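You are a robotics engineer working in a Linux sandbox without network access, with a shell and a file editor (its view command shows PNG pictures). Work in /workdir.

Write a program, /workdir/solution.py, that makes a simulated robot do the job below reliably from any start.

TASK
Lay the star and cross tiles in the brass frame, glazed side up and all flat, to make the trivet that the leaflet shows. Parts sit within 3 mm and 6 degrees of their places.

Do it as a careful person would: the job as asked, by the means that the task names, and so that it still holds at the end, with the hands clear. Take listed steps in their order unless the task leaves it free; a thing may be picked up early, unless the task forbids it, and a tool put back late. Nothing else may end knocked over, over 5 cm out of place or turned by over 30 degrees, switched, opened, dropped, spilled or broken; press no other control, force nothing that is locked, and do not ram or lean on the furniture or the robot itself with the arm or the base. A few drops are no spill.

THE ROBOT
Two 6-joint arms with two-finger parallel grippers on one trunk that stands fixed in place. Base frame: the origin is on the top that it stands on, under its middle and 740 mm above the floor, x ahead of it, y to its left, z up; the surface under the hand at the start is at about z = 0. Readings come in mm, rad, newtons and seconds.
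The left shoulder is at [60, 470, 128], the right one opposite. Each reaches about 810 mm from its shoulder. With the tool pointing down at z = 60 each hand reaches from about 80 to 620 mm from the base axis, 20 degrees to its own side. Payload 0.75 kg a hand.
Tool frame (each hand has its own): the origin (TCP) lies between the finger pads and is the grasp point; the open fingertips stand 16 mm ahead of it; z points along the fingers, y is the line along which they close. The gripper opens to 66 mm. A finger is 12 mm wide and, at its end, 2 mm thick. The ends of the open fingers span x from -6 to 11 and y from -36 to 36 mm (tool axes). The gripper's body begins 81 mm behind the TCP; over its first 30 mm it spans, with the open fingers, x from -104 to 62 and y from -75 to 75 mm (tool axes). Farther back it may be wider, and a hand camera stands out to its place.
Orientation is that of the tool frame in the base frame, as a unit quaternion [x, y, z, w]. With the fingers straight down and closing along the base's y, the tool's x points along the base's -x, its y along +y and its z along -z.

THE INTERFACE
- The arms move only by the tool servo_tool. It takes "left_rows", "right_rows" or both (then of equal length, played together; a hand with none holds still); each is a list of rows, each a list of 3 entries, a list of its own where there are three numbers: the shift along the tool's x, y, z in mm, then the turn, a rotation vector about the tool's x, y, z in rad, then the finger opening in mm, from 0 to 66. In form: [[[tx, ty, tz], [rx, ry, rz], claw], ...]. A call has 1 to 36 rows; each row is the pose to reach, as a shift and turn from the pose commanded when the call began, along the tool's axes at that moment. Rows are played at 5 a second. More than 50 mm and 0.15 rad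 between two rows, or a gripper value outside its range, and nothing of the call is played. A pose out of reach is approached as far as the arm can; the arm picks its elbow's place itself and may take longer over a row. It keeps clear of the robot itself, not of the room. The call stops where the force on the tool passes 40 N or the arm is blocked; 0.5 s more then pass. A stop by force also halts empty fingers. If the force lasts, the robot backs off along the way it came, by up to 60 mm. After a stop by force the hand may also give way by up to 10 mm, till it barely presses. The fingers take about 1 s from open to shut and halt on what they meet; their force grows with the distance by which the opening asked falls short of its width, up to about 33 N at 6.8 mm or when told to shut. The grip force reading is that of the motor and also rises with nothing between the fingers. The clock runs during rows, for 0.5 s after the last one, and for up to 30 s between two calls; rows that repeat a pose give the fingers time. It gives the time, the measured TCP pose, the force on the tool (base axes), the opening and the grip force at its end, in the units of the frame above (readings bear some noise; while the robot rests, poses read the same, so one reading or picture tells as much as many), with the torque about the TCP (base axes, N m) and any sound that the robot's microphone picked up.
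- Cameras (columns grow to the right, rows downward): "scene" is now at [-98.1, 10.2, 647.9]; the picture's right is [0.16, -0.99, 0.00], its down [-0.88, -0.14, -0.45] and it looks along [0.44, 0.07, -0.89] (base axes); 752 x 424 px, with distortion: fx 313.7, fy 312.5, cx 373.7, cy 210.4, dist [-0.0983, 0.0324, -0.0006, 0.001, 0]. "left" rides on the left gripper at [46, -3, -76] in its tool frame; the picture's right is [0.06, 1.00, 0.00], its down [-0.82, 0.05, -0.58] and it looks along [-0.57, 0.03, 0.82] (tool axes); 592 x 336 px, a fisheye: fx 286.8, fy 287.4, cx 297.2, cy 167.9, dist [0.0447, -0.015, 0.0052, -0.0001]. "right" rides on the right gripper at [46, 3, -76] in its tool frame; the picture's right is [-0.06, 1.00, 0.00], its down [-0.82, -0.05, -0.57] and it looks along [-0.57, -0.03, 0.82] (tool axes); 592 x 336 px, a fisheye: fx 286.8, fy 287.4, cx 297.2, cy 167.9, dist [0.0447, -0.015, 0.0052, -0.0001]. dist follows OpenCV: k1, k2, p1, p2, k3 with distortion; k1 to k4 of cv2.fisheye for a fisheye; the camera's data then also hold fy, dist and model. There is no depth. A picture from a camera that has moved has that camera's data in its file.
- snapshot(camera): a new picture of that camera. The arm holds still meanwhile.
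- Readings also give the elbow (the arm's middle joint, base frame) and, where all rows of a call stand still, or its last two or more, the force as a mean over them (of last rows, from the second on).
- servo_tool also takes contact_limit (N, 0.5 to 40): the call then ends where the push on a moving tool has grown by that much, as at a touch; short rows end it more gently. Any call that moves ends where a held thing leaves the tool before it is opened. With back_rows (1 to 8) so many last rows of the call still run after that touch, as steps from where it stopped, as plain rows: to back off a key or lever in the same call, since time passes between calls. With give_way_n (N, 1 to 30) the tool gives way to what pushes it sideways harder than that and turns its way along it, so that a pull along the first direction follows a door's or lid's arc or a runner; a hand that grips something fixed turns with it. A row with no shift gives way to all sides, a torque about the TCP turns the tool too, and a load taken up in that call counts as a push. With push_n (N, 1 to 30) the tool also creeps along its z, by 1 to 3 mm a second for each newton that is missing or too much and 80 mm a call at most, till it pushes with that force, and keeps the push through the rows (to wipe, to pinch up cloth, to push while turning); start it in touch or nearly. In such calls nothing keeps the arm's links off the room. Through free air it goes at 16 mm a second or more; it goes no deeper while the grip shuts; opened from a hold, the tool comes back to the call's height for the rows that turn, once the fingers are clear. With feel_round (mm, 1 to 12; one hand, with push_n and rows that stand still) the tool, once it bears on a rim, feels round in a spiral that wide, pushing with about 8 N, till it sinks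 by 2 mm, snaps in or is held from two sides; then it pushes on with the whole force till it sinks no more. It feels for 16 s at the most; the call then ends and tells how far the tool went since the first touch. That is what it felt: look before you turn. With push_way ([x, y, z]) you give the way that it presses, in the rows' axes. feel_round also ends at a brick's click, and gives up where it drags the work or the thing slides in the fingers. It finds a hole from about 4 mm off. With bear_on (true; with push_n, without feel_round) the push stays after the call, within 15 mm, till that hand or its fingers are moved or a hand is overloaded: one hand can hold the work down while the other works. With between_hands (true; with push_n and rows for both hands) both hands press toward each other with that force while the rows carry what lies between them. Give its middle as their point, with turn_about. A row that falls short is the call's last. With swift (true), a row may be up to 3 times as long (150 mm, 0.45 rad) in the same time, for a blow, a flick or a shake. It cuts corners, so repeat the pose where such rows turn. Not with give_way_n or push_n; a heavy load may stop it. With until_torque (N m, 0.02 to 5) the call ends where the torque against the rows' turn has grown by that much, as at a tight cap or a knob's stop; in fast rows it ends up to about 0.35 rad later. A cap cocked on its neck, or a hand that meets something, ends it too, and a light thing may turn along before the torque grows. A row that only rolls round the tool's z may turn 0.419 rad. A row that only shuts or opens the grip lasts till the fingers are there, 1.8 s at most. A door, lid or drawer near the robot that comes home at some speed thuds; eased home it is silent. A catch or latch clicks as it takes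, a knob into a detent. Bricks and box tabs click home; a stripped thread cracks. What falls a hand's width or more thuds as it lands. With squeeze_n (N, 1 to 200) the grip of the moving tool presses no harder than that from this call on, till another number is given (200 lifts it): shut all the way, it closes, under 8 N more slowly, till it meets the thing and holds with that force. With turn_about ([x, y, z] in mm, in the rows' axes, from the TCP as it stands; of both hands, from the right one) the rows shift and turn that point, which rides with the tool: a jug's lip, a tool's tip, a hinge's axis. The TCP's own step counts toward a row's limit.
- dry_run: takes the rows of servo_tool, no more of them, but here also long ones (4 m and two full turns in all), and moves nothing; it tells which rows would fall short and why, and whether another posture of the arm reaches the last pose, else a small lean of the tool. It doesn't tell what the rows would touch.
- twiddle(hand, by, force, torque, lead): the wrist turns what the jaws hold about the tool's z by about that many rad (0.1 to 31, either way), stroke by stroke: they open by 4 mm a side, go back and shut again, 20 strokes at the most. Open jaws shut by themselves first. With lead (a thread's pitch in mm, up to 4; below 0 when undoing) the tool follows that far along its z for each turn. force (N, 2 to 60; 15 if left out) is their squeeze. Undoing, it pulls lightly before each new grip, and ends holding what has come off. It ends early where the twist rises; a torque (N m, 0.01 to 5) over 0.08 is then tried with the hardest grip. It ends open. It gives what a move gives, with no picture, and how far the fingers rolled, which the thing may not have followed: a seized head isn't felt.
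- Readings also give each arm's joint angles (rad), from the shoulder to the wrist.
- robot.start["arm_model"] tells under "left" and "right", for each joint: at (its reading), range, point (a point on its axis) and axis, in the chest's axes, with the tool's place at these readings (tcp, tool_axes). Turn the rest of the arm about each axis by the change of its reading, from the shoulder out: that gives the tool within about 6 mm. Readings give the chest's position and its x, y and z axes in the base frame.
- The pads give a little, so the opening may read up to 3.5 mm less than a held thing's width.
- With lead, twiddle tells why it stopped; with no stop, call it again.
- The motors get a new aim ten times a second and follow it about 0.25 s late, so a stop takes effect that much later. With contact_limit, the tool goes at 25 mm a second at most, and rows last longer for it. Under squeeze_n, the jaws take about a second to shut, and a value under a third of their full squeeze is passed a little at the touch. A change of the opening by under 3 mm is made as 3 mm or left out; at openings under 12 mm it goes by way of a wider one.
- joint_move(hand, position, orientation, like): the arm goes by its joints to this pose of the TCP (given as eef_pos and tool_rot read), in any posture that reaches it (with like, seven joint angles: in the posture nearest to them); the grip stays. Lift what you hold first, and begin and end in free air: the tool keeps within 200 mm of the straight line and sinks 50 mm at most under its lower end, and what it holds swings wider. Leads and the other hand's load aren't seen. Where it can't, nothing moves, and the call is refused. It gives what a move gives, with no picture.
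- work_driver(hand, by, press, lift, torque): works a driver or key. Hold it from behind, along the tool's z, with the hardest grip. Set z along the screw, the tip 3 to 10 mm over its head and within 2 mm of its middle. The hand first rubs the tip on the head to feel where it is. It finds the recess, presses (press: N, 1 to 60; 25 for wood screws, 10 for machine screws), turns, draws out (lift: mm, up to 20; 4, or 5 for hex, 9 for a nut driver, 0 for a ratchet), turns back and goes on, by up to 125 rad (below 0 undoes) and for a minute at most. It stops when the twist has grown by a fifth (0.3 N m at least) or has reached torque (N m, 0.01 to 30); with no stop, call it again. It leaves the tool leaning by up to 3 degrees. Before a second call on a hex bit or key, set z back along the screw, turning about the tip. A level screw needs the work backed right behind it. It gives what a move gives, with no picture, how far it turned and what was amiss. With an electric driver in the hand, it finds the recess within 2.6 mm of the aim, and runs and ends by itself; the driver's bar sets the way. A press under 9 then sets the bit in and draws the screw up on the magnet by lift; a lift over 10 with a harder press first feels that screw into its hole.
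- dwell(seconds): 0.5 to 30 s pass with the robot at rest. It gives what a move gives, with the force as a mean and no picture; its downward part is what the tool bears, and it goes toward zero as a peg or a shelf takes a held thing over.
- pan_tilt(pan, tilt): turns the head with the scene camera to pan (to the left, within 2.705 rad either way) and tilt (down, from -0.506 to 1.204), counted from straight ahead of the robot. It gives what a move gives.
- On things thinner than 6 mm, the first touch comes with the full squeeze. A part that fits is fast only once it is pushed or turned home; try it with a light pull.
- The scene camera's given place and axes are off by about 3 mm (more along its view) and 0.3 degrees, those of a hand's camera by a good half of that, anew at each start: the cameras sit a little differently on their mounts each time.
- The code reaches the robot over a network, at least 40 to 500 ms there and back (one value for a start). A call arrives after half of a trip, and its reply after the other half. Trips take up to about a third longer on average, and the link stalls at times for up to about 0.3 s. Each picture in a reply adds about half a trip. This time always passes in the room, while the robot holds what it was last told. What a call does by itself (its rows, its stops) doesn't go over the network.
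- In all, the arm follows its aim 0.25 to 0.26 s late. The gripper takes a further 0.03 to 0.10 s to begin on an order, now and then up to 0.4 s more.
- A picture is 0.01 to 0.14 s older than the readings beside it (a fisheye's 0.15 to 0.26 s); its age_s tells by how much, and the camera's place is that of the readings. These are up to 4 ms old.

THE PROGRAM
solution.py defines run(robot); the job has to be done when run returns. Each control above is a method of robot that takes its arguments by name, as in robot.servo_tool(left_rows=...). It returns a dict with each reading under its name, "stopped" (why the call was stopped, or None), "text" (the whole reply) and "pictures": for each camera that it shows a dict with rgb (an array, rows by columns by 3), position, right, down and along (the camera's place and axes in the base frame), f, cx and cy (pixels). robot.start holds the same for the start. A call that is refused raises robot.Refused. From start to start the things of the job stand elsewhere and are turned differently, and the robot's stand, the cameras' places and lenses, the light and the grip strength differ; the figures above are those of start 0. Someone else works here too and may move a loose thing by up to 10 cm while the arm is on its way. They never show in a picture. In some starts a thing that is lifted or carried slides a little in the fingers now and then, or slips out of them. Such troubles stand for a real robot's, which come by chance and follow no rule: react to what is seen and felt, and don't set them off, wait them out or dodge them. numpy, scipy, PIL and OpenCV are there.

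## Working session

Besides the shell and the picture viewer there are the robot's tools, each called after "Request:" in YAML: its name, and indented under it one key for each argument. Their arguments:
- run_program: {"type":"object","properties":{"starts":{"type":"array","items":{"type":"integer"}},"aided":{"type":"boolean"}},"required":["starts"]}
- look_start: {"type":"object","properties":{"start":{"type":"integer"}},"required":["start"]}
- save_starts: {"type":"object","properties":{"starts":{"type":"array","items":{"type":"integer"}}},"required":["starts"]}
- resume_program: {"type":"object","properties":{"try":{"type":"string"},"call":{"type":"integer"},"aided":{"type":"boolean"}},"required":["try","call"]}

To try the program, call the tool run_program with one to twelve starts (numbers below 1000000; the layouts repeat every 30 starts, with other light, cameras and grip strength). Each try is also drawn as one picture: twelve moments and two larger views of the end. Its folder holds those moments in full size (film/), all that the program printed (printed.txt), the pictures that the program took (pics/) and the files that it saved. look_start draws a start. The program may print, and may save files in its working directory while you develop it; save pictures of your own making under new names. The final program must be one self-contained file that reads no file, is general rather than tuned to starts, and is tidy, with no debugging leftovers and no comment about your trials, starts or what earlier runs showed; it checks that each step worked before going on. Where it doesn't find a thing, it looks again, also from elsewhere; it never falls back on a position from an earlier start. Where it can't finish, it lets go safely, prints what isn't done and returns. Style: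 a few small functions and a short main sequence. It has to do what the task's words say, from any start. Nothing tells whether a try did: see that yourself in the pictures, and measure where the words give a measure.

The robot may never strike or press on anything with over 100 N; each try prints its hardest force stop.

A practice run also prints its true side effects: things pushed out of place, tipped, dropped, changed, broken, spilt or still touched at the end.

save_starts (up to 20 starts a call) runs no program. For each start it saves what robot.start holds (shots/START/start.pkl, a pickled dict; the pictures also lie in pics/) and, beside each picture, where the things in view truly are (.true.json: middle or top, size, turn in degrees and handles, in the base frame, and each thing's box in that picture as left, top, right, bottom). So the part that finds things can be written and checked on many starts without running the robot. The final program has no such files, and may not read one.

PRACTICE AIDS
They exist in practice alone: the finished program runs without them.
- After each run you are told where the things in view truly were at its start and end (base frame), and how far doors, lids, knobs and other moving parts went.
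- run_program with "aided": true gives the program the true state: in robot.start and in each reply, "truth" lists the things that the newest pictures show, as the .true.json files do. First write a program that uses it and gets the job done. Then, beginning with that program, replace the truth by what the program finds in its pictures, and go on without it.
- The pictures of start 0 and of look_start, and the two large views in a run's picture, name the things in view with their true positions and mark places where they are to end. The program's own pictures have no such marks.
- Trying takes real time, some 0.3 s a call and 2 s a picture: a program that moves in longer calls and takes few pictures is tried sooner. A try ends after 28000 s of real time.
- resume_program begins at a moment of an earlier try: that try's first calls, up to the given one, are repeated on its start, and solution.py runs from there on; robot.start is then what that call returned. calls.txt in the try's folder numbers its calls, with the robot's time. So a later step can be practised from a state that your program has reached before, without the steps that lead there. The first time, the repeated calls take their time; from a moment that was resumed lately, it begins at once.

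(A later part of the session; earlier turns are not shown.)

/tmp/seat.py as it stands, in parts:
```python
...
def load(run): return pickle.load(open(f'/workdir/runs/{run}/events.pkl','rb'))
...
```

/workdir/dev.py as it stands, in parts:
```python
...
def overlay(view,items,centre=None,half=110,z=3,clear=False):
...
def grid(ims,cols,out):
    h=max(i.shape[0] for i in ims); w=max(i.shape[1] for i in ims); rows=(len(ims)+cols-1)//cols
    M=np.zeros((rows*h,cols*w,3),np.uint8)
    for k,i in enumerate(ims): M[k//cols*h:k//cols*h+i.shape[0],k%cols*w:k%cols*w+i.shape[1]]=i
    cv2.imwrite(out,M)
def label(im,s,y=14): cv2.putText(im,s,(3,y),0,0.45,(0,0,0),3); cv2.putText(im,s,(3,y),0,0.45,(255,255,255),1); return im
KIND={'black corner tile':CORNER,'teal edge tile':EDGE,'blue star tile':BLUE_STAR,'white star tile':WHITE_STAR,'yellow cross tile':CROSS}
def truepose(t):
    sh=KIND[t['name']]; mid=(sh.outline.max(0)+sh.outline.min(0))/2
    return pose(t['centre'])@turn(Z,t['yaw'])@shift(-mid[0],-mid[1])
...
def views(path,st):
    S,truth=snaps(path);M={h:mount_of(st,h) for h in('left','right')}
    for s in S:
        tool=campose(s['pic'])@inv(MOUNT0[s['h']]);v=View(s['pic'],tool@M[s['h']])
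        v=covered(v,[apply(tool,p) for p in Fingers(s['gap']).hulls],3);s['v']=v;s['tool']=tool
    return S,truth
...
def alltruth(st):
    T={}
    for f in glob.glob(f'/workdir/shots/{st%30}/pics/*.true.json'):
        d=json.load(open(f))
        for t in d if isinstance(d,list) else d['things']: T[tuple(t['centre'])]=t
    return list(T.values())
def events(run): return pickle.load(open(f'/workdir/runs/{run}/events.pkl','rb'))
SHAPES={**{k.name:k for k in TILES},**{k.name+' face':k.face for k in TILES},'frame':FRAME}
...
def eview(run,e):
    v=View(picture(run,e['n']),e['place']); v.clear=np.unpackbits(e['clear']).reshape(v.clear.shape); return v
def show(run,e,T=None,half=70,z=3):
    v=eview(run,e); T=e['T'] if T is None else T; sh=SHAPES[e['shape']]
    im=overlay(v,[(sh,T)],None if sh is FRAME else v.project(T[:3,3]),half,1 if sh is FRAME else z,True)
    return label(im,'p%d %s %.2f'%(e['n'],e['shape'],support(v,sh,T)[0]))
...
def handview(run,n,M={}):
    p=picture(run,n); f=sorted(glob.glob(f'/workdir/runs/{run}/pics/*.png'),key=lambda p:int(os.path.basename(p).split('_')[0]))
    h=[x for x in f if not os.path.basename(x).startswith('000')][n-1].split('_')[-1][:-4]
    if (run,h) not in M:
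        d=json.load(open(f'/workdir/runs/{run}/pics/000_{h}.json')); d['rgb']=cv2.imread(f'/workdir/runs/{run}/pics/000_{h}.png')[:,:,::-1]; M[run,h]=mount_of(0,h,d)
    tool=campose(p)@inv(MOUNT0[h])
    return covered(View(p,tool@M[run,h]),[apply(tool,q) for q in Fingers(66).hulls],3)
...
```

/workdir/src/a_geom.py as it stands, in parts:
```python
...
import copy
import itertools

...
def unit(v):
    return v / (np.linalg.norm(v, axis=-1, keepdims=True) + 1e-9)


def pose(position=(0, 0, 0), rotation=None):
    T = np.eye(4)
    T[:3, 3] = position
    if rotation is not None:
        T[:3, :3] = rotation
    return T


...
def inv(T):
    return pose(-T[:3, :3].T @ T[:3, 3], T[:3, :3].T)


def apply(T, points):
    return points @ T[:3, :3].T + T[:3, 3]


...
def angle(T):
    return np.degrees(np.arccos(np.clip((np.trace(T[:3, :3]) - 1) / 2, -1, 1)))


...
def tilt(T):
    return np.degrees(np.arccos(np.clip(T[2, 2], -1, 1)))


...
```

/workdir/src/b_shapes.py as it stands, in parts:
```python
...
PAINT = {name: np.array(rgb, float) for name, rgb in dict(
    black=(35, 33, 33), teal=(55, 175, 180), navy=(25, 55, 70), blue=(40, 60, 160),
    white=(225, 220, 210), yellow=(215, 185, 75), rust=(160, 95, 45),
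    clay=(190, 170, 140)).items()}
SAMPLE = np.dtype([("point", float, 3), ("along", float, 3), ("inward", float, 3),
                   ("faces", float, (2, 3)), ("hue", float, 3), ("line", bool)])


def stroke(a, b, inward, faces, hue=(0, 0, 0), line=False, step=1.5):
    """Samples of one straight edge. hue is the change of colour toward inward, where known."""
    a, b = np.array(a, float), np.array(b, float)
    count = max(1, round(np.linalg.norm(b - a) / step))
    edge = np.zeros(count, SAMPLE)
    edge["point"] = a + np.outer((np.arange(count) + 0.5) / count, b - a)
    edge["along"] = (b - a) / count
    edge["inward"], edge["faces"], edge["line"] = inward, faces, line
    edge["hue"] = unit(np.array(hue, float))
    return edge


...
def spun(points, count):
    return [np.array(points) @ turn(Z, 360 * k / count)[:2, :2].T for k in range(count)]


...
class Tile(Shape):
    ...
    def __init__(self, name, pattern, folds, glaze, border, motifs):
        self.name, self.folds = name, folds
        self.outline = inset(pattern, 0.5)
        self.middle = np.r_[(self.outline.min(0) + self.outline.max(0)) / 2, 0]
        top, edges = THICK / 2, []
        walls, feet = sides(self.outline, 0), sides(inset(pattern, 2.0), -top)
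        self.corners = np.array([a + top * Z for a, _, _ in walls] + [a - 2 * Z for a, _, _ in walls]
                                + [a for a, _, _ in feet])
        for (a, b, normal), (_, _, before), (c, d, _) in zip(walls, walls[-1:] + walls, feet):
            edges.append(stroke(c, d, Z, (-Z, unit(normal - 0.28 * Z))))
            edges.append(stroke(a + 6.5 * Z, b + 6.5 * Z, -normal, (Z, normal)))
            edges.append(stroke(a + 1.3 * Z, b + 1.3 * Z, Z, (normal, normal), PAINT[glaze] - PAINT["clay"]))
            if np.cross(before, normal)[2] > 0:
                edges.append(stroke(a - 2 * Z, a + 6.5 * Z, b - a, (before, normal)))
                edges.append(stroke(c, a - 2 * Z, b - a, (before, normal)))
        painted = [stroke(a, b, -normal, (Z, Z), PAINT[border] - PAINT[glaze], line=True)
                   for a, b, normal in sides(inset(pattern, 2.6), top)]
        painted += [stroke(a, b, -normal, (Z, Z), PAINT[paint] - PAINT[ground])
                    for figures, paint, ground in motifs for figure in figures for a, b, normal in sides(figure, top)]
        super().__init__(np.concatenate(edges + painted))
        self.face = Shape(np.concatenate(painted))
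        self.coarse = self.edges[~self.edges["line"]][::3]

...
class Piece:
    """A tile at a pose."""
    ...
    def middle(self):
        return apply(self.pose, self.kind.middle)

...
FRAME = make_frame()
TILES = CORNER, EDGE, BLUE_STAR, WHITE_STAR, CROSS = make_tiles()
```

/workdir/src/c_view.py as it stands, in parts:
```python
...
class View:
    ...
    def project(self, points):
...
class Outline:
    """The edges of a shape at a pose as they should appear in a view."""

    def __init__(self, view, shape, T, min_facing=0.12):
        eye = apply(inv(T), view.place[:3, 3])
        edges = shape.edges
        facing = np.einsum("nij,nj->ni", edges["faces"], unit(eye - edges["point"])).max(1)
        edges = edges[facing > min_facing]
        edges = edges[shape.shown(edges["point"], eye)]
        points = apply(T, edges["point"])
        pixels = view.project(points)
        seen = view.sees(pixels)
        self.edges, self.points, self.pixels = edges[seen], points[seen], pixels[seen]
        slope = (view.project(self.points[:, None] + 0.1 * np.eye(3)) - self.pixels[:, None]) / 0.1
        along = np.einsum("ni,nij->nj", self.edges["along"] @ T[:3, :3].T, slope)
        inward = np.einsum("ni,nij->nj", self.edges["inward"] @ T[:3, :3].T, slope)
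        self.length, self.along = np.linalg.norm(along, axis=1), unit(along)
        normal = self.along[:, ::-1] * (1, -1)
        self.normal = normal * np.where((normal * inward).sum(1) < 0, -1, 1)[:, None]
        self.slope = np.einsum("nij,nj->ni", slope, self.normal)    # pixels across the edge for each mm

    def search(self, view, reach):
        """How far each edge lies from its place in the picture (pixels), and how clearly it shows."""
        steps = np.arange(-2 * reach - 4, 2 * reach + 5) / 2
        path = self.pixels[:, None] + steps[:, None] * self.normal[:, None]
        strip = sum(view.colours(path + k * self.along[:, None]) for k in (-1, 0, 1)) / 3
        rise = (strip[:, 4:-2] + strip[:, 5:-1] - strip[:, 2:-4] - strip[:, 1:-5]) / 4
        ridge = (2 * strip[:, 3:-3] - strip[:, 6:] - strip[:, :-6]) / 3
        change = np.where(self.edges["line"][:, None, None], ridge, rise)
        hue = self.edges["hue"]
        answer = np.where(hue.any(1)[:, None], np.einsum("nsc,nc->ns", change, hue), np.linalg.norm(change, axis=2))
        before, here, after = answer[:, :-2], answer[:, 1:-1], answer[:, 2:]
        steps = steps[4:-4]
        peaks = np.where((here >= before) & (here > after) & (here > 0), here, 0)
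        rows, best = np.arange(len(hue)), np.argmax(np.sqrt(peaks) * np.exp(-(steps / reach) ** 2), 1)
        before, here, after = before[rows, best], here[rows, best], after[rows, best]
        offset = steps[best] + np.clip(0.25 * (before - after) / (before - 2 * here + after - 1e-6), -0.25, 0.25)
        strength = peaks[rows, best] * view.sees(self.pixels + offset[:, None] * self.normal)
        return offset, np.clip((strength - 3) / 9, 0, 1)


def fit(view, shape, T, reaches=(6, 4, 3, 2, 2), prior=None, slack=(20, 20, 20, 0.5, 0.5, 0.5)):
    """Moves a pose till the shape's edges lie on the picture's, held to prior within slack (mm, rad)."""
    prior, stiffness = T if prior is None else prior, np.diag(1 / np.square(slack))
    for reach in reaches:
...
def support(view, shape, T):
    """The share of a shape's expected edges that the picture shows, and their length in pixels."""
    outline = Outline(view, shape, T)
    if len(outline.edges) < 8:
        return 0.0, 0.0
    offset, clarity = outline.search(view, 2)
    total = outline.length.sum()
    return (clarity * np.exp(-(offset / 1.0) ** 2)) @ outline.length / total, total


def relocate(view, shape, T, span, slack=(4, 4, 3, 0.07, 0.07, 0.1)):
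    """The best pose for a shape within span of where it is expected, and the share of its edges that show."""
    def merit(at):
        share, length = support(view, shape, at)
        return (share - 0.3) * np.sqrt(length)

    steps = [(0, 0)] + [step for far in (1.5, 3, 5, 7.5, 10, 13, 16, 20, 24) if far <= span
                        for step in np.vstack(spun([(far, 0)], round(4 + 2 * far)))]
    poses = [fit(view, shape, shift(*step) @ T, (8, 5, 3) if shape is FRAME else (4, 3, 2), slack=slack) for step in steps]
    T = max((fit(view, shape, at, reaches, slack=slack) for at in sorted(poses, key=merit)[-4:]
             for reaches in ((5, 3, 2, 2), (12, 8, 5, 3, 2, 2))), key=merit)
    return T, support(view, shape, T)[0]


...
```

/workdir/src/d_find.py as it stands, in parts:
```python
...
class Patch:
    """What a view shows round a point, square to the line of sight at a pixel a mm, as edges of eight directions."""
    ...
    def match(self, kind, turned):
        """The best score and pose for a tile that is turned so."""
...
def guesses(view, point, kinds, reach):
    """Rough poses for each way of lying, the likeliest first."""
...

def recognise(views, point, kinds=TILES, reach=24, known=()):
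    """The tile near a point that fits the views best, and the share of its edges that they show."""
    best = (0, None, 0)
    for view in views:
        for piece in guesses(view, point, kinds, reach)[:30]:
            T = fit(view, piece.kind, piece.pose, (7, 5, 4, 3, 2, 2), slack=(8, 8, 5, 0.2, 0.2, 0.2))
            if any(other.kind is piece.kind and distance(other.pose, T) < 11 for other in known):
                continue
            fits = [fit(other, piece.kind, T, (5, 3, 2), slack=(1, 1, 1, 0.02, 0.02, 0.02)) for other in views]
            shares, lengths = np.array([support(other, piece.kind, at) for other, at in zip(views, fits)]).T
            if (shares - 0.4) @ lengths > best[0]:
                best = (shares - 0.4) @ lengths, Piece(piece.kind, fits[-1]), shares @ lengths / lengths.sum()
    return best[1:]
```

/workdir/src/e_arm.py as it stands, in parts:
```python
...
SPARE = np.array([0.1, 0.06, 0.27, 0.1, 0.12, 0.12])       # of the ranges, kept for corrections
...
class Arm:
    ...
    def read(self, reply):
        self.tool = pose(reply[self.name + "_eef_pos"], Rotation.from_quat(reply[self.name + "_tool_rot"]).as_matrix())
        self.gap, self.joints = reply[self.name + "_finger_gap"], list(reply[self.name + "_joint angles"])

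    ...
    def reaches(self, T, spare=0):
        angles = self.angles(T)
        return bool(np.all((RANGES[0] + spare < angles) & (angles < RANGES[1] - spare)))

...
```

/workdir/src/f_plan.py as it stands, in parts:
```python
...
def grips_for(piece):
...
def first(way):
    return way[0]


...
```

```bash
cd /workdir; export OMP_NUM_THREADS=1 OPENBLAS_NUM_THREADS=1; python3 - <<'E'
exec(open('dev.py').read())
class A(Arm):
    def __init__(s,name): s.name=name; s.shoulder=np.array([60,470 if name=='left' else -470,127.9])
B=np.array([(3.6,39.7,-50.5,145.5),(3.6,-39.7,-50.5,145.5),(40,0,-181,160),(0,0,0,143)])
def margin(a,T):
    P=apply(T,B[:,:3])-a.shoulder*(1,1,0)
    return (np.hypot(np.linalg.norm(P[:,:2]+(2.2,0),axis=1),np.maximum(0,P[:,2]-45))-B[:,3]).min()
for st in range(30):
    for t in alltruth(st):
        if t['name'] not in KIND: continue
        d=np.hypot(t['centre'][0]-60,abs(t['centre'][1])-470)
        if d<185:
            a=A('left' if t['centre'][1]>0 else 'right'); p=Piece(KIND[t['name']],truepose(t))
            G=[(margin(a,p.pose@tool),180-tilt(p.pose@tool)) for tool,w,c in grips_for(p) if a.reaches(p.pose@tool,SPARE)]
            print(st,t['name'],t['centre'],'tilt',t['tilt'],'d %.0f'%d,'best by lean',[round(max([m for m,l in G if l<L+1] or [-99])) for L in (0,8,16,24)])
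E
```

```text
1 teal edge tile [168.0, 330.0, 16.0] tilt 0 d 177 best by lean [49, 58, 62, 64]
2 white star tile [226.0, -430.0, 14.0] tilt 15 d 171 best by lean [33, 35, 37, 38]
3 white star tile [237.0, -422.0, 16.0] tilt 0 d 183 best by lean [46, 48, 50, 51]
5 blue star tile [203.0, 394.0, 13.0] tilt 12 d 162 best by lean [24, 26, 28, 29]
6 blue star tile [168.0, 351.0, 13.0] tilt 12 d 161 best by lean [20, 24, 26, 28]
6 black corner tile [230.0, -437.0, 12.0] tilt 22 d 173 best by lean [35, 41, 42, 44]
8 blue star tile [198.0, 389.0, 14.0] tilt 14 d 160 best by lean [21, 24, 26, 27]
9 blue star tile [180.0, 356.0, 16.0] tilt 0 d 166 best by lean [22, 29, 31, 33]
13 white star tile [224.0, -441.0, 13.0] tilt 12 d 167 best by lean [24, 31, 33, 34]
15 blue star tile [224.0, 391.0, 16.0] tilt 0 d 182 best by lean [39, 46, 48, 49]
16 blue star tile [194.0, 379.0, 16.0] tilt 0 d 162 best by lean [21, 26, 28, 29]
16 white star tile [193.0, -382.0, 16.0] tilt 0 d 159 best by lean [22, 24, 25, 27]
19 black corner tile [190.0, 416.0, 5.0] tilt 34 d 141 best by lean [-14, -4, 4, 10]
20 blue star tile [198.0, 387.0, 13.0] tilt 11 d 161 best by lean [15, 23, 27, 28]
22 blue star tile [172.0, 349.0, 16.0] tilt 0 d 165 best by lean [25, 29, 30, 32]
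23 blue star tile [202.0, 374.0, 16.0] tilt 0 d 171 best by lean [30, 35, 37, 39]
25 blue star tile [193.0, -357.0, 16.0] tilt 0 d 175 best by lean [35, 38, 40, 42]
```

```bash
cd /workdir; export OMP_NUM_THREADS=1 OPENBLAS_NUM_THREADS=1; cat > /tmp/r1.py <<'E'
exec(open('/workdir/dev.py').read())
import sys
EP=pickle.load(open('/workdir/exp/ep.pkl','rb'))
EP=[e for e in EP if len(e['n'])==3 and not (e['run']=='011_start23' and e['t']>400)]
sets=[dict(name='%s %s'%(e['run'][4:],e['n'][0]),views=lambda e=e:[handview(e['run'],n) for n in e['n']],spot=e['spot'],true=e['true'],d=e['d']) for e in EP]
for st in (1,3,7,8,11,15,19,22,26,29):
    S,truth=views(f'/workdir/runs/007_start{st}/log.pkl',st)
    G=collections.defaultdict(list)
    for s in S:
        if s['tile']: G[tuple(s['tile']['centre'])].append(s)
    for c,g in G.items():
        if len(g)>=3: sets.append(dict(name='007_%d'%st,views=lambda g=g:[s['v'] for s in g[:3]],spot=np.r_[c[:2],13.],true=g[0]['tile'],d=0))
out=[]
for s in sets:
    V=s.pop('views')(); C=[]
    for v in V:
        f=[]
        for p in guesses(v,s['spot'],TILES,24)[:30]:
            T=fit(v,p.kind,p.pose,(7,5,4,3,2,2),slack=(8,8,5,.2,.2,.2)); sh,l=support(v,p.kind,T); f.append(((sh-.4)*l,sh,p.kind.name,T))
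        C.append(sorted(f,key=lambda x:-x[0])[:8])
    for v in V: v.rgb=v.rgb.astype(np.uint8)
    out.append(dict(s,V=V,C=C))
pickle.dump(out,open('/workdir/exp/multi.pkl','wb')); print(len(out))
E
time python3 /tmp/r1.py
```

```text
71
real	1m38.442s
user	1m35.987s
sys	0m1.156s
```

```bash
cd /workdir; export OMP_NUM_THREADS=1 OPENBLAS_NUM_THREADS=1; cat > /tmp/r2.py <<'E'
exec(open('/workdir/dev.py').read())
M=pickle.load(open('/workdir/exp/multi.pkl','rb'))
K={k.name:k for k in TILES}
def sectors(view,shape,T,n=6):
    o=Outline(view,shape,T)
    if len(o.edges)<8: return 0,0,0
    off,cl=o.search(view,2); s=cl*np.exp(-off**2)
    # by direction of the edge
    way=np.arctan2(o.along[:,1],o.along[:,0])%np.pi
    worst=min(((s*o.length)@np.cos(way-a)**4)/(o.length@np.cos(way-a)**4) for a in np.arange(6)*np.pi/6)
    p=o.pixels-np.average(o.pixels,0,o.length); a=np.arctan2(p[:,1],p[:,0])
    w2=min(((s*o.length)@np.exp(3*np.cos(a-b)))/(o.length@np.exp(3*np.cos(a-b))) for b in np.arange(12)*np.pi/6)
    return s@o.length/o.length.sum(),min(worst,w2),o.length.sum()
def confirm(view,kind,T):
    T1=Patch(view,apply(T,kind.middle),14).match(kind,pose(rotation=T[:3,:3]))[1]
    return max((fit(view,kind,at,(6,4,3,2,2),slack=(4,4,4,.08,.08,.08)) for at in (T,T1)),key=lambda at:support(view,kind,at)[0])
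R=[]
for i,m in enumerate(M):
    V=m['V']
    for v in V: v.rgb=v.rgb.astype(np.float32)
    res=[]
    for C in m['C']:
        for _,sh,name,T in C[:4]:
            Ts=[confirm(v,K[name],T) for v in V]
            S=np.array([sectors(v,K[name],t) for v,t in zip(V,Ts)])
            res.append(((S[:,0]-.4)@S[:,2],name,Ts,S))
    res.sort(key=lambda r:-r[0]); R.append(res)
    sc,name,Ts,S=res[0]; t=m['true']; mid=apply(Ts[0],K[name].middle)
    print(i,m['name'],m['spot'][:2].round().astype(int),'|',t['name'].split()[1][:4] if t else None,'t%d d%.0f'%(t['tilt'],np.linalg.norm(mid[:2]-t['centre'][:2])),'|',name[:6],'t%d'%tilt(Ts[0]),'sh',S[:,0].round(2),'wk',S[:,1].round(2),'m %.2f %.2f'%(S[:,0].mean(),S[:,1].mean()))
    for v in V: v.rgb=v.rgb.astype(np.uint8)
pickle.dump(R,open('/workdir/exp/multi_res.pkl','wb'))
E
time python3 /tmp/r2.py
```

```text
0 start23 2 [ 356 -182] | star t0 d19 | edge t169 sh [0.28 0.22 0.54] wk [0.04 0.01 0.01] m 0.35 0.02
1 start23 13 [ 332 -176] | star t0 d34 | edge t168 sh [0.27 0.25 0.57] wk [0.03 0.01 0.02] m 0.36 0.02
2 start23 16 [ 378 -176] | star t0 d136 | edge t172 sh [0.42 0.36 0.4 ] wk [0.03 0.   0.05] m 0.39 0.03
3 start23 21 [ 366 -202] | star t0 d42 | corner t169 sh [0.2  0.18 0.48] wk [0.06 0.   0.03] m 0.29 0.03
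4 start23 25 [ 356 -158] | star t0 d133 | edge t177 sh [0.39 0.38 0.38] wk [0.03 0.03 0.03] m 0.38 0.03
5 start23 28 [ 338 -200] | star t0 d48 | corner t179 sh [0.24 0.27 0.36] wk [0.01 0.14 0.22] m 0.29 0.12
6 start23 32 [ 408 -158] | star t0 d155 | corner t175 sh [0.42 0.49 0.43] wk [0.13 0.37 0.33] m 0.45 0.28
7 start23 35 [ 282 -142] | corn t0 d73 | edge t174 sh [0.41 0.36 0.37] wk [0.01 0.03 0.03] m 0.38 0.03
8 start4 142 [231   4] | star t0 d8 | blue s t4 sh [0.74 0.91 0.87] wk [0.39 0.88 0.84] m 0.84 0.70
9 start4 145 [190 128] | cros t0 d10 | edge t1 sh [0.41 0.58 0.45] wk [0.24 0.38 0.22] m 0.48 0.28
10 start4 149 [216 222] | star t0 d5 | edge t173 sh [0.45 0.49 0.34] wk [0.34 0.41 0.23] m 0.43 0.33
11 start4 153 [ 304 -402] | star t0 d255 | edge t160 sh [0.43 0.45 0.4 ] wk [0.04 0.07 0.06] m 0.43 0.06
12 start4 158 [298  25] | corn t0 d10 | corner t7 sh [0.75 0.7  0.7 ] wk [0.61 0.61 0.55] m 0.72 0.59
13 start4 161 [304 -19] | edge t0 d33 | blue s t4 sh [0.75 0.84 0.77] wk [0.59 0.8  0.59] m 0.79 0.66
14 start4 164 [309 -62] | corn t0 d19 | blue s t2 sh [0.82 0.78 0.83] wk [0.8  0.63 0.78] m 0.81 0.74
15 start4 168 [260 -24] | star t0 d74 | edge t5 sh [0.44 0.59 0.48] wk [0.31 0.38 0.18] m 0.50 0.29
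16 start4 171 [265 -68] | edge t0 d33 | blue s t2 sh [0.83 0.83 0.85] wk [0.79 0.8  0.8 ] m 0.84 0.80
17 start4 174 [211  14] | corn t0 d28 | blue s t2 sh [0.87 0.89 0.81] wk [0.83 0.86 0.78] m 0.86 0.82
18 start4 177 [216 -29] | edge t0 d13 | edge t2 sh [0.88 0.7  0.78] wk [0.82 0.62 0.66] m 0.79 0.70
19 start4 180 [222 -73] | corn t0 d37 | edge t2 sh [0.78 0.69 0.82] wk [0.72 0.58 0.7 ] m 0.76 0.67
20 start1 12 [ 432 -432] | edge t90 d4 | edge t87 sh [0.77 0.6  0.62] wk [0.72 0.4  0.44] m 0.66 0.52
21 start1 25 [ 507 -390] | edge t90 d4 | edge t91 sh [0.77 0.73 0.9 ] wk [0.62 0.67 0.8 ] m 0.80 0.70
22 start3 12 [ 172 -178] | edge t90 d7 | edge t89 sh [0.75 0.84 0.62] wk [0.56 0.68 0.54] m 0.74 0.60
23 start22 12 [340  64] | corn t180 d10 | corner t177 sh [0.66 0.82 0.74] wk [0.52 0.77 0.61] m 0.74 0.63
24 start22 26 [  67 -106] | corn t90 d10 | corner t92 sh [0.77 0.66 0.81] wk [0.61 0.47 0.68] m 0.74 0.58
25 start22 30 [ 44 -94] | corn t90 d11 | corner t92 sh [0.86 0.59 0.81] wk [0.82 0.36 0.62] m 0.76 0.60
26 start22 34 [ 400 -396] | edge t0 d87 | corner t176 sh [0.43 0.54 0.4 ] wk [0.28 0.2  0.13] m 0.46 0.20
27 start22 38 [ 400 -372] | edge t0 d87 | corner t161 sh [0.39 0.52 0.28] wk [0.09 0.29 0.08] m 0.39 0.15
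28 start22 42 [168 128] | star t0 d76 | corner t175 sh [0.47 0.52 0.43] wk [0.25 0.32 0.12] m 0.47 0.23
29 start22 46 [ 374 -416] | edge t0 d88 | corner t178 sh [0.37 0.67 0.38] wk [0.24 0.41 0.09] m 0.47 0.24
30 start22 50 [168 248] | star t0 d32 | corner t167 sh [0.28 0.4  0.36] wk [0.18 0.19 0.1 ] m 0.35 0.16
31 start22 54 [ 310 -408] | edge t0 d147 | edge t168 sh [0.57 0.37 0.44] wk [0.01 0.02 0.04] m 0.46 0.02
32 start22 58 [222 212] | star t0 d13 | corner t172 sh [0.6  0.34 0.5 ] wk [0.38 0.22 0.38] m 0.48 0.33
33 start22 63 [278  46] | edge t0 d122 | corner t174 sh [0.56 0.5  0.49] wk [0.35 0.31 0.36] m 0.52 0.34
34 start22 66 [280   2] | corn t0 d183 | edge t173 sh [0.38 0.36 0.36] wk [0.04 0.06 0.03] m 0.37 0.04
35 start22 69 [282 -42] | corn t0 d117 | corner t165 sh [0.59 0.58 0.39] wk [0.33 0.41 0.27] m 0.52 0.34
36 start22 72 [234  44] | star t0 d145 | corner t166 sh [0.46 0.38 0.34] wk [0.19 0.28 0.03] m 0.39 0.16
37 start22 75 [236   0] | corn t180 d103 | corner t73 sh [0.13 0.23 0.  ] wk [0.02 0.02 0.  ] m 0.12 0.01
38 start22 78 [238 -44] | star t15 d116 | corner t83 sh [0.41 0.47 0.26] wk [0.33 0.24 0.16] m 0.38 0.24
39 start22 81 [190  42] | star t0 d142 | corner t176 sh [0.6  0.42 0.46] wk [0.45 0.21 0.35] m 0.49 0.34
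40 start22 84 [192  -2] | star t15 d166 | edge t168 sh [0.4  0.34 0.39] wk [0.04 0.02 0.1 ] m 0.38 0.05
41 start22 87 [194 -46] | star t15 d99 | corner t177 sh [0.55 0.45 0.42] wk [0.32 0.3  0.26] m 0.48 0.29
42 start22 91 [ 48 -98] | star t15 d141 | corner t92 sh [0.88 0.63 0.84] wk [0.81 0.35 0.71] m 0.78 0.62
43 start22 95 [ 400 -396] | edge t0 d87 | corner t176 sh [0.42 0.53 0.4 ] wk [0.27 0.23 0.13] m 0.45 0.21
44 start22 99 [ 400 -372] | edge t0 d87 | corner t169 sh [0.4  0.66 0.36] wk [0.14 0.44 0.07] m 0.47 0.22
45 start22 103 [168 128] | star t0 d53 | edge t175 sh [0.6  0.58 0.3 ] wk [0.1  0.16 0.07] m 0.49 0.11
46 start22 107 [ 376 -416] | edge t0 d88 | corner t178 sh [0.36 0.67 0.38] wk [0.24 0.41 0.1 ] m 0.47 0.25
47 start22 111 [ 312 -408] | edge t0 d142 | edge t168 sh [0.55 0.36 0.38] wk [0.02 0.02 0.03] m 0.43 0.02
48 start26 3 [ 238 -392] | star t0 d83 | edge t161 sh [0.43 0.37 0.31] wk [0.01 0.03 0.01] m 0.37 0.01
49 start26 17 [394 -78] | corn t74 d8 | corner t75 sh [0.74 0.54 0.5 ] wk [0.51 0.29 0.29] m 0.59 0.36
50 start26 22 [196 406] | star t15 d40 | corner t169 sh [0.61 0.35 0.49] wk [0.25 0.07 0.16] m 0.49 0.16
51 start26 26 [238 394] | star t15 d8 | edge t169 sh [0.44 0.4  0.36] wk [0.37 0.27 0.25] m 0.40 0.30
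52 start26 30 [192 252] | corn t0 d10 | corner t2 sh [0.83 0.72 0.79] wk [0.8  0.67 0.73] m 0.78 0.73
53 start26 35 [338 226] | edge t0 d7 | edge t1 sh [0.92 0.85 0.94] wk [0.88 0.77 0.89] m 0.90 0.85
54 start26 39 [382 -70] | corn t74 d9 | corner t75 sh [0.74 0.58 0.44] wk [0.47 0.38 0.22] m 0.59 0.36
55 007_1 [ 429 -427] | edge t90 d7 | edge t87 sh [0.86 0.76 0.76] wk [0.74 0.65 0.67] m 0.79 0.69
56 007_3 [ 175 -179] | edge t90 d6 | edge t89 sh [0.72 0.73 0.56] wk [0.51 0.62 0.39] m 0.67 0.51
57 007_7 [424 221] | corn t90 d4 | corner t89 sh [0.83 0.8  0.75] wk [0.73 0.68 0.63] m 0.80 0.68
58 007_7 [429 282] | corn t90 d4 | corner t88 sh [0.82 0.81 0.74] wk [0.61 0.65 0.63] m 0.79 0.63
59 007_7 [ 263 -130] | corn t74 d13 | corner t73 sh [0.78 0.74 0.68] wk [0.58 0.63 0.51] m 0.73 0.57
60 007_8 [ 422 -235] | corn t90 d10 | corner t85 sh [0.79 0.6  0.89] wk [0.66 0.36 0.77] m 0.76 0.60
61 007_11 [404 111] | edge t90 d2 | edge t90 sh [0.74 0.75 0.7 ] wk [0.67 0.67 0.41] m 0.73 0.58
62 007_11 [ 200 -123] | corn t90 d13 | corner t87 sh [0.71 0.67 0.76] wk [0.59 0.57 0.57] m 0.71 0.58
63 007_15 [159 235] | corn t90 d3 | corner t89 sh [0.64 0.6  0.77] wk [0.43 0.35 0.65] m 0.67 0.48
64 007_15 [ 340 -122] | corn t90 d3 | corner t91 sh [0.75 0.74 0.58] wk [0.58 0.52 0.29] m 0.69 0.46
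65 007_15 [ 357 -445] | corn t90 d4 | corner t87 sh [0.74 0.59 0.77] wk [0.58 0.36 0.45] m 0.70 0.46
66 007_19 [ 410 -389] | corn t90 d2 | corner t90 sh [0.87 0.8  0.7 ] wk [0.78 0.48 0.52] m 0.79 0.59
67 007_22 [358  65] | corn t180 d8 | corner t176 sh [0.71 0.84 0.79] wk [0.64 0.79 0.69] m 0.78 0.71
68 007_26 [409 -75] | corn t74 d7 | corner t75 sh [0.73 0.78 0.44] wk [0.51 0.45 0.18] m 0.65 0.38
69 007_29 [333 401] | corn t90 d3 | corner t88 sh [0.52 0.79 0.61] wk [0.24 0.61 0.39] m 0.64 0.41
70 007_29 [ 418 -399] | corn t90 d6 | corner t88 sh [0.75 0.8  0.76] wk [0.61 0.69 0.65] m 0.77 0.65
real	1m2.688s
user	0m58.081s
sys	0m4.714s
```

```bash
cd /workdir; export OMP_NUM_THREADS=1 OPENBLAS_NUM_THREADS=1; python3 - <<'E'
exec(open('/workdir/dev.py').read())
M=pickle.load(open('/workdir/exp/multi.pkl','rb'));R=pickle.load(open('/workdir/exp/multi_res.pkl','rb'))
K={k.name:k for k in TILES}; ims=[]
for i in (23,67,49,68,33,35,29,32):
    sc,name,Ts,S=R[i][0]
    for v,T,s in zip(M[i]['V'],Ts,S):
        v.rgb=v.rgb.astype(np.float32); ims.append(label(overlay(v,[(K[name],T)],v.project(apply(T,K[name].middle)),55,2,True),'%d %.2f %.2f'%(i,s[0],s[1])))
grid(ims,6,'v/multi.png')
E
```

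```text
(no output)
```

View /workdir/v/multi.png

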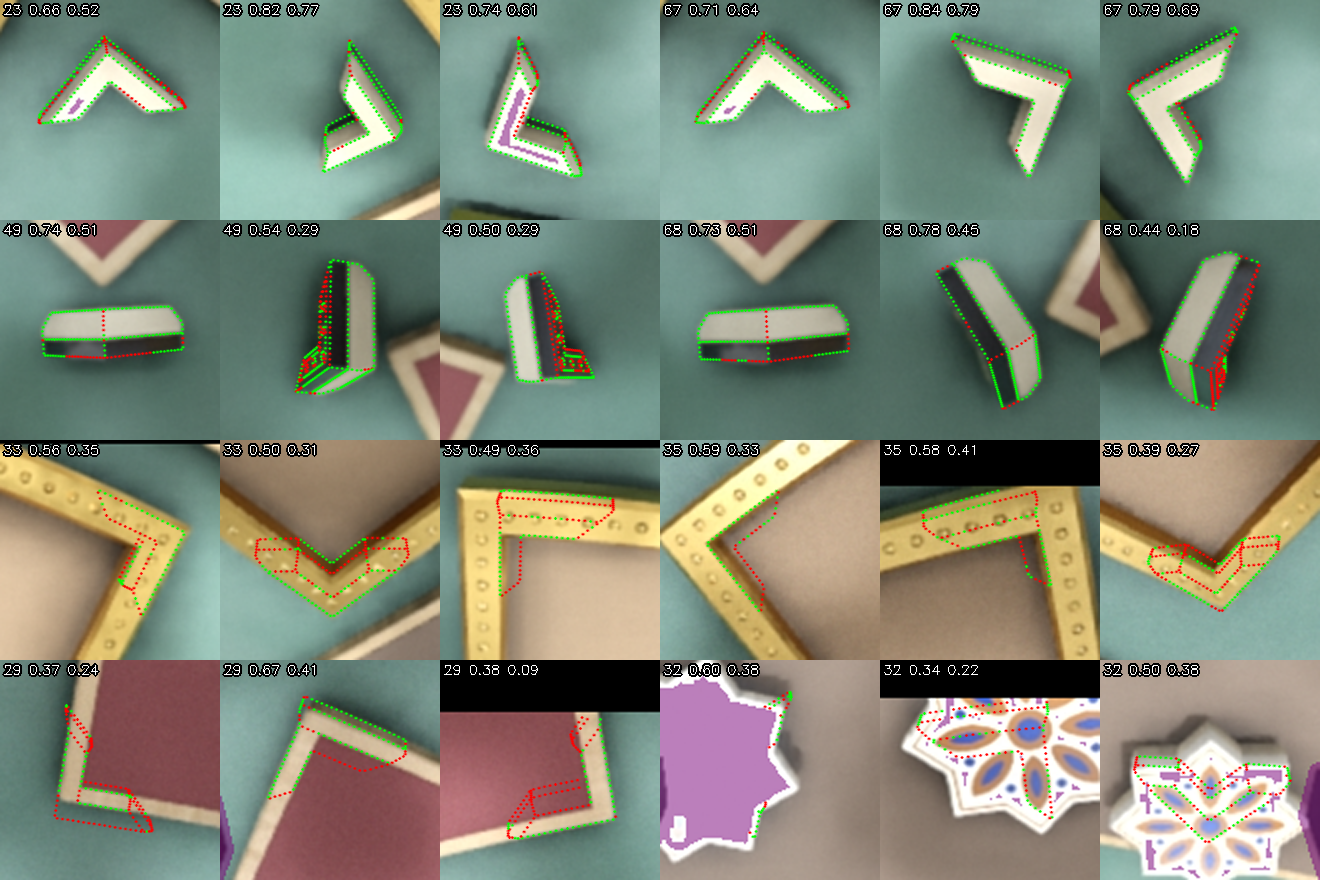

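```bash
cd /workdir; export OMP_NUM_THREADS=1 OPENBLAS_NUM_THREADS=1; python3 - <<'E'
import re
def sub(path,a,b):
    s=open(path).read(); assert s.count(a)==1,(path,a,s.count(a)); open(path,'w').write(s.replace(a,b))
sub('src/b_shapes.py','''("hue", float, 3), ("line", bool)])''','''("hue", float, 3), ("line", bool), ("grazing", float)])''')
sub('src/b_shapes.py','''line=False, step=1.5):
    """Samples of one straight edge. hue is the change of colour toward inward, where known."""''','''line=False, step=1.5, grazing=0.12):
    """Samples of one straight edge, which shows while one of its faces is seen at more than a grazing angle.

    hue is the change of colour toward inward, where known; line marks a thin stripe."""''')
sub('src/b_shapes.py','''    edge["inward"], edge["faces"], edge["line"] = inward, faces, line
''','''    edge["inward"], edge["faces"], edge["line"], edge["grazing"] = inward, faces, line, grazing
''')
sub('src/b_shapes.py','''PAINT[border] - PAINT[glaze], line=True)''','''PAINT[border] - PAINT[glaze], line=True, grazing=0.4)''')
sub('src/b_shapes.py','''PAINT[paint] - PAINT[ground])''','''PAINT[paint] - PAINT[ground], grazing=0.4)''')
sub('src/c_view.py','''def __init__(self, view, shape, T, min_facing=0.12):''','''def __init__(self, view, shape, T):''')
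sub('src/c_view.py','''edges[facing > min_facing]''','''edges[facing > edges["grazing"]]''')
sub('src/c_view.py','''        return offset, np.clip((strength - 3) / 9, 0, 1)
''','''        return offset, np.clip((strength - 3) / 9, 0, 1)

    def agreement(self, view):
        offset, clarity = self.search(view, 2)
        return clarity * np.exp(-offset ** 2)
''')
sub('src/c_view.py','''    offset, clarity = outline.search(view, 2)
    total = outline.length.sum()
    return (clarity * np.exp(-(offset / 1.0) ** 2)) @ outline.length / total, total
''','''    return np.average(outline.agreement(view), weights=outline.length), outline.length.sum()


def evidence(view, shape, T):
    """The share of a shape's edges that the picture shows on its worst side or in their worst direction."""
    outline = Outline(view, shape, T)
    if len(outline.edges) < 8:
        return 0.0
    ways = np.vstack(spun([(1, 0)], 12))
    around = unit(outline.pixels - np.average(outline.pixels, 0, outline.length))
    weights = np.r_[np.exp(3 * ways @ around.T), (ways @ outline.along.T) ** 4] * outline.length
    return (weights @ outline.agreement(view) / weights.sum(1)).min()
''')
s=open('src/d_find.py').read()
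s=s[:s.index('def recognise')]+'''def carry_over(view, piece):
    """A tile's pose in another view, whose place is only known to some millimetres."""
    matched = Patch(view, piece.middle(), 14).match(piece.kind, pose(rotation=piece.pose[:3, :3]))[1]
    return max((fit(view, piece.kind, T, slack=(4, 4, 4, 0.08, 0.08, 0.08)) for T in (piece.pose, matched)),
               key=lambda T: merit(view, piece.kind, T))


def candidates(view, point, kinds=TILES, reach=24):
    """The few tiles near a point that fit a view best, the best first."""
    pieces = [Piece(piece.kind, fit(view, piece.kind, piece.pose, (7, 5, 4, 3, 2, 2), slack=(8, 8, 5, 0.2, 0.2, 0.2)))
              for piece in guesses(view, point, kinds, reach)[:30]]
    return sorted(pieces, key=lambda piece: -merit(view, piece.kind, piece.pose))[:4]


def recognise(views, pieces):
    """The candidate that fits all views best, as it lies in the last one, and the evidence for it."""
    fits = [(piece.kind, [carry_over(view, piece) for view in views]) for piece in pieces]
    kind, poses = max(fits, key=lambda found: sum(merit(view, found[0], T) for view, T in zip(views, found[1])))
    return Piece(kind, poses[-1]), np.mean([evidence(view, kind, T) for view, T in zip(views, poses)])
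'''
open('src/d_find.py','w').write(s)
sub('src/c_view.py','''def relocate(view, shape, T, span, slack=(4, 4, 3, 0.07, 0.07, 0.1)):
    """The best pose for a shape within span of where it is expected, and the share of its edges that show."""
    def merit(at):
        share, length = support(view, shape, at)
        return (share - 0.3) * np.sqrt(length)

''','''def merit(view, shape, T):
    share, length = support(view, shape, T)
    return (share - 0.35) * length ** 0.75


def relocate(view, shape, T, span, slack=(4, 4, 3, 0.07, 0.07, 0.1)):
    """The best pose for a shape within span of where it is expected, and the share of its edges that show."""
    best = functools.partial(merit, view, shape)
''')
sub('src/c_view.py','sorted(poses, key=merit)','sorted(poses, key=best)')
sub('src/c_view.py','key=merit)\n    return T','key=best)\n    return T')
sub('src/a_geom.py','import itertools','import functools\nimport itertools')
E
cat > /tmp/r3.py <<'E'
exec(open('/workdir/dev.py').read())
M=pickle.load(open('/workdir/exp/multi.pkl','rb'))
for i,m in enumerate(M):
    V=m['V']; C=[]; r=[]
    for k,v in enumerate(V):
        v.rgb=v.rgb.astype(np.float32); C+=candidates(v,m['spot']); p,e=recognise(V[:k+1],C); r.append('%s t%d %.2f'%(p.kind.name[:4],tilt(p.pose),e))
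    t=m['true']
    print(i,t['name'].split()[1][:4],'t%d d%.0f'%(t['tilt'],np.linalg.norm(p.middle()[:2]-t['centre'][:2])),'|',' | '.join(r))
    M[i]=None
E
time python3 /tmp/r3.py > /tmp/r3.txt; paste - - < /tmp/r3.txt | column -t -s$'\t'
```

```text
real	2m50.364s
user	2m49.204s
sys	0m1.276s
bash: column: command not found
```

```bash
cat /tmp/r3.txt
```

```text
0 star t0 d19 | edge t66 0.09 | whit t68 0.04 | edge t172 0.02
1 star t0 d26 | edge t167 0.03 | edge t174 0.02 | edge t173 0.02
2 star t0 d134 | edge t172 0.03 | whit t68 0.06 | edge t173 0.03
3 star t0 d33 | corn t62 0.02 | corn t59 0.05 | corn t162 0.03
4 star t0 d121 | edge t177 0.03 | whit t76 0.02 | edge t166 0.03
5 star t0 d69 | corn t178 0.01 | corn t11 0.24 | corn t11 0.24
6 star t0 d151 | edge t176 0.05 | whit t75 0.11 | corn t170 0.28
7 corn t0 d62 | whit t75 0.13 | whit t83 0.10 | edge t167 0.03
8 star t0 d8 | blue t4 0.39 | blue t4 0.64 | blue t4 0.70
9 cros t0 d11 | corn t167 0.24 | edge t4 0.31 | edge t5 0.28
10 star t0 d11 | corn t163 0.34 | edge t173 0.38 | edge t169 0.33
11 star t0 d265 | whit t91 0.07 | edge t165 0.06 | edge t164 0.06
12 corn t0 d7 | corn t25 0.58 | edge t8 0.31 | corn t2 0.59
13 edge t0 d31 | blue t4 0.59 | blue t4 0.70 | blue t4 0.66
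14 corn t0 d18 | blue t2 0.80 | blue t2 0.71 | blue t2 0.74
15 star t0 d75 | edge t5 0.31 | edge t5 0.35 | edge t4 0.29
16 edge t0 d34 | blue t2 0.79 | blue t2 0.80 | blue t2 0.80
17 corn t0 d31 | blue t2 0.83 | blue t2 0.85 | blue t2 0.82
18 edge t0 d15 | edge t2 0.82 | edge t1 0.72 | edge t2 0.70
19 corn t0 d34 | edge t2 0.72 | edge t1 0.65 | edge t2 0.67
20 edge t90 d6 | edge t87 0.72 | edge t86 0.58 | edge t87 0.53
21 edge t90 d5 | edge t91 0.63 | edge t90 0.65 | edge t91 0.70
22 edge t90 d10 | edge t89 0.57 | edge t90 0.62 | edge t89 0.60
23 corn t180 d8 | corn t175 0.64 | corn t177 0.74 | corn t176 0.63
24 corn t90 d16 | corn t75 0.20 | corn t92 0.61 | corn t92 0.63
25 corn t90 d16 | corn t86 0.31 | corn t92 0.66 | corn t93 0.64
26 edge t0 d78 | corn t176 0.18 | corn t174 0.24 | corn t173 0.20
27 edge t0 d80 | edge t176 0.05 | corn t160 0.19 | corn t161 0.15
28 star t0 d82 | whit t88 0.12 | corn t172 0.28 | corn t173 0.23
29 edge t0 d81 | whit t85 0.11 | corn t177 0.32 | corn t178 0.24
30 star t0 d34 | whit t85 0.02 | whit t72 0.04 | corn t169 0.16
31 edge t0 d146 | whit t86 0.06 | whit t63 0.03 | edge t160 0.02
32 star t0 d19 | corn t74 0.26 | corn t83 0.27 | corn t170 0.33
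33 edge t0 d133 | edge t84 0.33 | corn t175 0.33 | corn t177 0.34
34 corn t0 d175 | edge t82 0.12 | edge t176 0.07 | edge t163 0.04
35 corn t0 d106 | corn t78 0.34 | corn t166 0.37 | corn t171 0.34
36 star t0 d131 | blue t81 0.32 | corn t165 0.23 | edge t91 0.20
37 corn t180 d162 | corn t179 0.00 | edge t162 0.02 | corn t88 0.06
38 star t15 d99 | corn t86 0.28 | corn t94 0.25 | edge t164 0.09
39 star t0 d147 | corn t176 0.45 | corn t173 0.33 | corn t170 0.34
40 star t15 d170 | edge t166 0.11 | edge t171 0.03 | edge t166 0.05
41 star t15 d91 | corn t177 0.32 | corn t176 0.31 | corn t176 0.29
42 star t15 d137 | corn t92 0.81 | corn t92 0.69 | corn t92 0.70
43 edge t0 d80 | corn t172 0.16 | corn t172 0.25 | corn t172 0.21
44 edge t0 d82 | edge t178 0.04 | corn t166 0.29 | corn t169 0.22
45 star t0 d45 | edge t175 0.10 | edge t173 0.13 | edge t174 0.11
46 edge t0 d81 | whit t84 0.14 | corn t178 0.32 | corn t178 0.25
47 edge t0 d153 | whit t86 0.04 | edge t159 0.02 | edge t171 0.02
48 star t0 d86 | whit t76 0.10 | edge t156 0.02 | edge t164 0.01
49 corn t74 d10 | corn t75 0.51 | corn t76 0.53 | corn t75 0.48
50 star t15 d45 | corn t176 0.27 | corn t174 0.24 | corn t169 0.16
51 star t15 d18 | corn t169 0.31 | corn t28 0.35 | corn t177 0.26
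52 corn t0 d8 | corn t3 0.75 | corn t2 0.73 | corn t1 0.73
53 edge t0 d6 | edge t1 0.89 | edge t2 0.83 | edge t1 0.85
54 corn t74 d11 | corn t75 0.47 | corn t75 0.46 | corn t75 0.43
55 edge t90 d4 | edge t87 0.74 | edge t88 0.70 | edge t88 0.69
56 edge t90 d8 | edge t89 0.51 | edge t89 0.57 | edge t89 0.52
57 corn t90 d5 | corn t89 0.70 | corn t89 0.69 | corn t90 0.67
58 corn t90 d4 | corn t88 0.61 | corn t88 0.63 | corn t88 0.64
59 corn t74 d14 | corn t73 0.58 | corn t73 0.60 | corn t74 0.59
60 corn t90 d9 | corn t85 0.66 | corn t85 0.54 | corn t86 0.62
61 edge t90 d0 | edge t90 0.67 | edge t90 0.67 | edge t89 0.58
62 corn t90 d9 | corn t87 0.57 | corn t87 0.58 | corn t88 0.58
63 corn t90 d2 | corn t89 0.71 | corn t89 0.61 | corn t90 0.62
64 corn t90 d2 | corn t91 0.58 | corn t92 0.55 | corn t91 0.53
65 corn t90 d3 | corn t87 0.58 | corn t87 0.52 | corn t88 0.50
66 corn t90 d3 | corn t90 0.78 | corn t89 0.63 | corn t90 0.59
67 corn t180 d7 | corn t176 0.64 | corn t178 0.71 | corn t173 0.71
68 corn t74 d6 | corn t75 0.51 | corn t74 0.48 | corn t75 0.41
69 corn t90 d3 | corn t88 0.51 | corn t89 0.56 | corn t89 0.59
70 corn t90 d5 | corn t88 0.61 | corn t89 0.65 | corn t88 0.65
```

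```bash
cd /workdir; export OMP_NUM_THREADS=1 OPENBLAS_NUM_THREADS=1; cat > /tmp/r4.py <<'E'
exec(open('/workdir/dev.py').read())
rng=np.random.default_rng(0)
R=collections.defaultdict(list)
for run in ('012_start1','012_start23','012_start3','012_start4','012_start22'):
    E=[e for e in events(run) if e['kind']=='reloc']
    for e in E:
        if rng.random()>0.5: continue
        v=eview(run,e); sh=SHAPES[e['shape']]
        held=np.linalg.norm(apply(inv(e['place']),e['T'][:3,3])-(0,-10,97))
        R[e['shape'] if sh is FRAME else 'face' if 'face' in e['shape'] else e['shape'].split()[-1]].append((support(v,sh,e['T'])[0],evidence(v,sh,e['T']),run[4:],e['n']))
for k,r in R.items():
    a=np.array([x[:2] for x in r]); print(k,len(r),'share',np.percentile(a[:,0],[0,2,10,50]),'evid',np.percentile(a[:,1],[0,2,10,50]))
    print('    ',[(x[2],x[3],round(float(x[0]),2),round(float(x[1]),2)) for x in sorted(r,key=lambda x:x[1])[:7]])
E
time python3 /tmp/r4.py
```

```text
edge 84 share [0.55 0.63 0.7  0.85] evid [0.24 0.38 0.48 0.81]
     [('start4', 119, 0.55, 0.24), ('start3', 20, 0.64, 0.35), ('start3', 26, 0.68, 0.4), ('start3', 25, 0.67, 0.4), ('start3', 27, 0.62, 0.4), ('start1', 35, 0.66, 0.41), ('start4', 107, 0.64, 0.45)]
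corner 116 share [0.5  0.66 0.72 0.81] evid [0.31 0.54 0.63 0.72]
     [('start22', 18, 0.5, 0.31), ('start3', 42, 0.66, 0.51), ('start4', 49, 0.66, 0.53), ('start22', 22, 0.73, 0.56), ('start22', 21, 0.77, 0.58), ('start22', 19, 0.76, 0.59), ('start1', 69, 0.72, 0.6)]
frame 157 share [0.54 0.57 0.66 0.81] evid [0.15 0.38 0.47 0.69]
     [('start4', 139, 0.54, 0.15), ('start4', 75, 0.59, 0.28), ('start4', 450, 0.63, 0.37), ('start23', 56, 0.58, 0.38), ('start3', 122, 0.74, 0.39), ('start4', 448, 0.57, 0.39), ('start3', 81, 0.59, 0.39)]
face 113 share [0.6  0.7  0.92 0.97] evid [0.18 0.48 0.82 0.96]
     [('start4', 444, 0.6, 0.18), ('start4', 447, 0.66, 0.33), ('start4', 451, 0.65, 0.46), ('start3', 82, 0.84, 0.56), ('start4', 456, 0.83, 0.56), ('start4', 454, 0.83, 0.57), ('start4', 455, 0.83, 0.58)]
star 163 share [0.8  0.82 0.88 0.9 ] evid [0.68 0.73 0.81 0.85]
     [('start3', 145, 0.81, 0.68), ('start3', 148, 0.82, 0.7), ('start3', 140, 0.81, 0.72), ('start3', 139, 0.8, 0.72), ('start3', 365, 0.86, 0.76), ('start3', 368, 0.85, 0.76), ('start23', 137, 0.85, 0.78)]
cross 17 share [0.78 0.79 0.8  0.82] evid [0.61 0.61 0.62 0.68]
     [('start3', 396, 0.81, 0.61), ('start3', 386, 0.8, 0.61), ('start3', 387, 0.78, 0.62), ('start23', 177, 0.8, 0.65), ('start3', 395, 0.81, 0.65), ('start23', 178, 0.8, 0.66), ('start3', 392, 0.81, 0.66)]
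real	0m16.727s
user	0m14.484s
sys	0m0.603s
```

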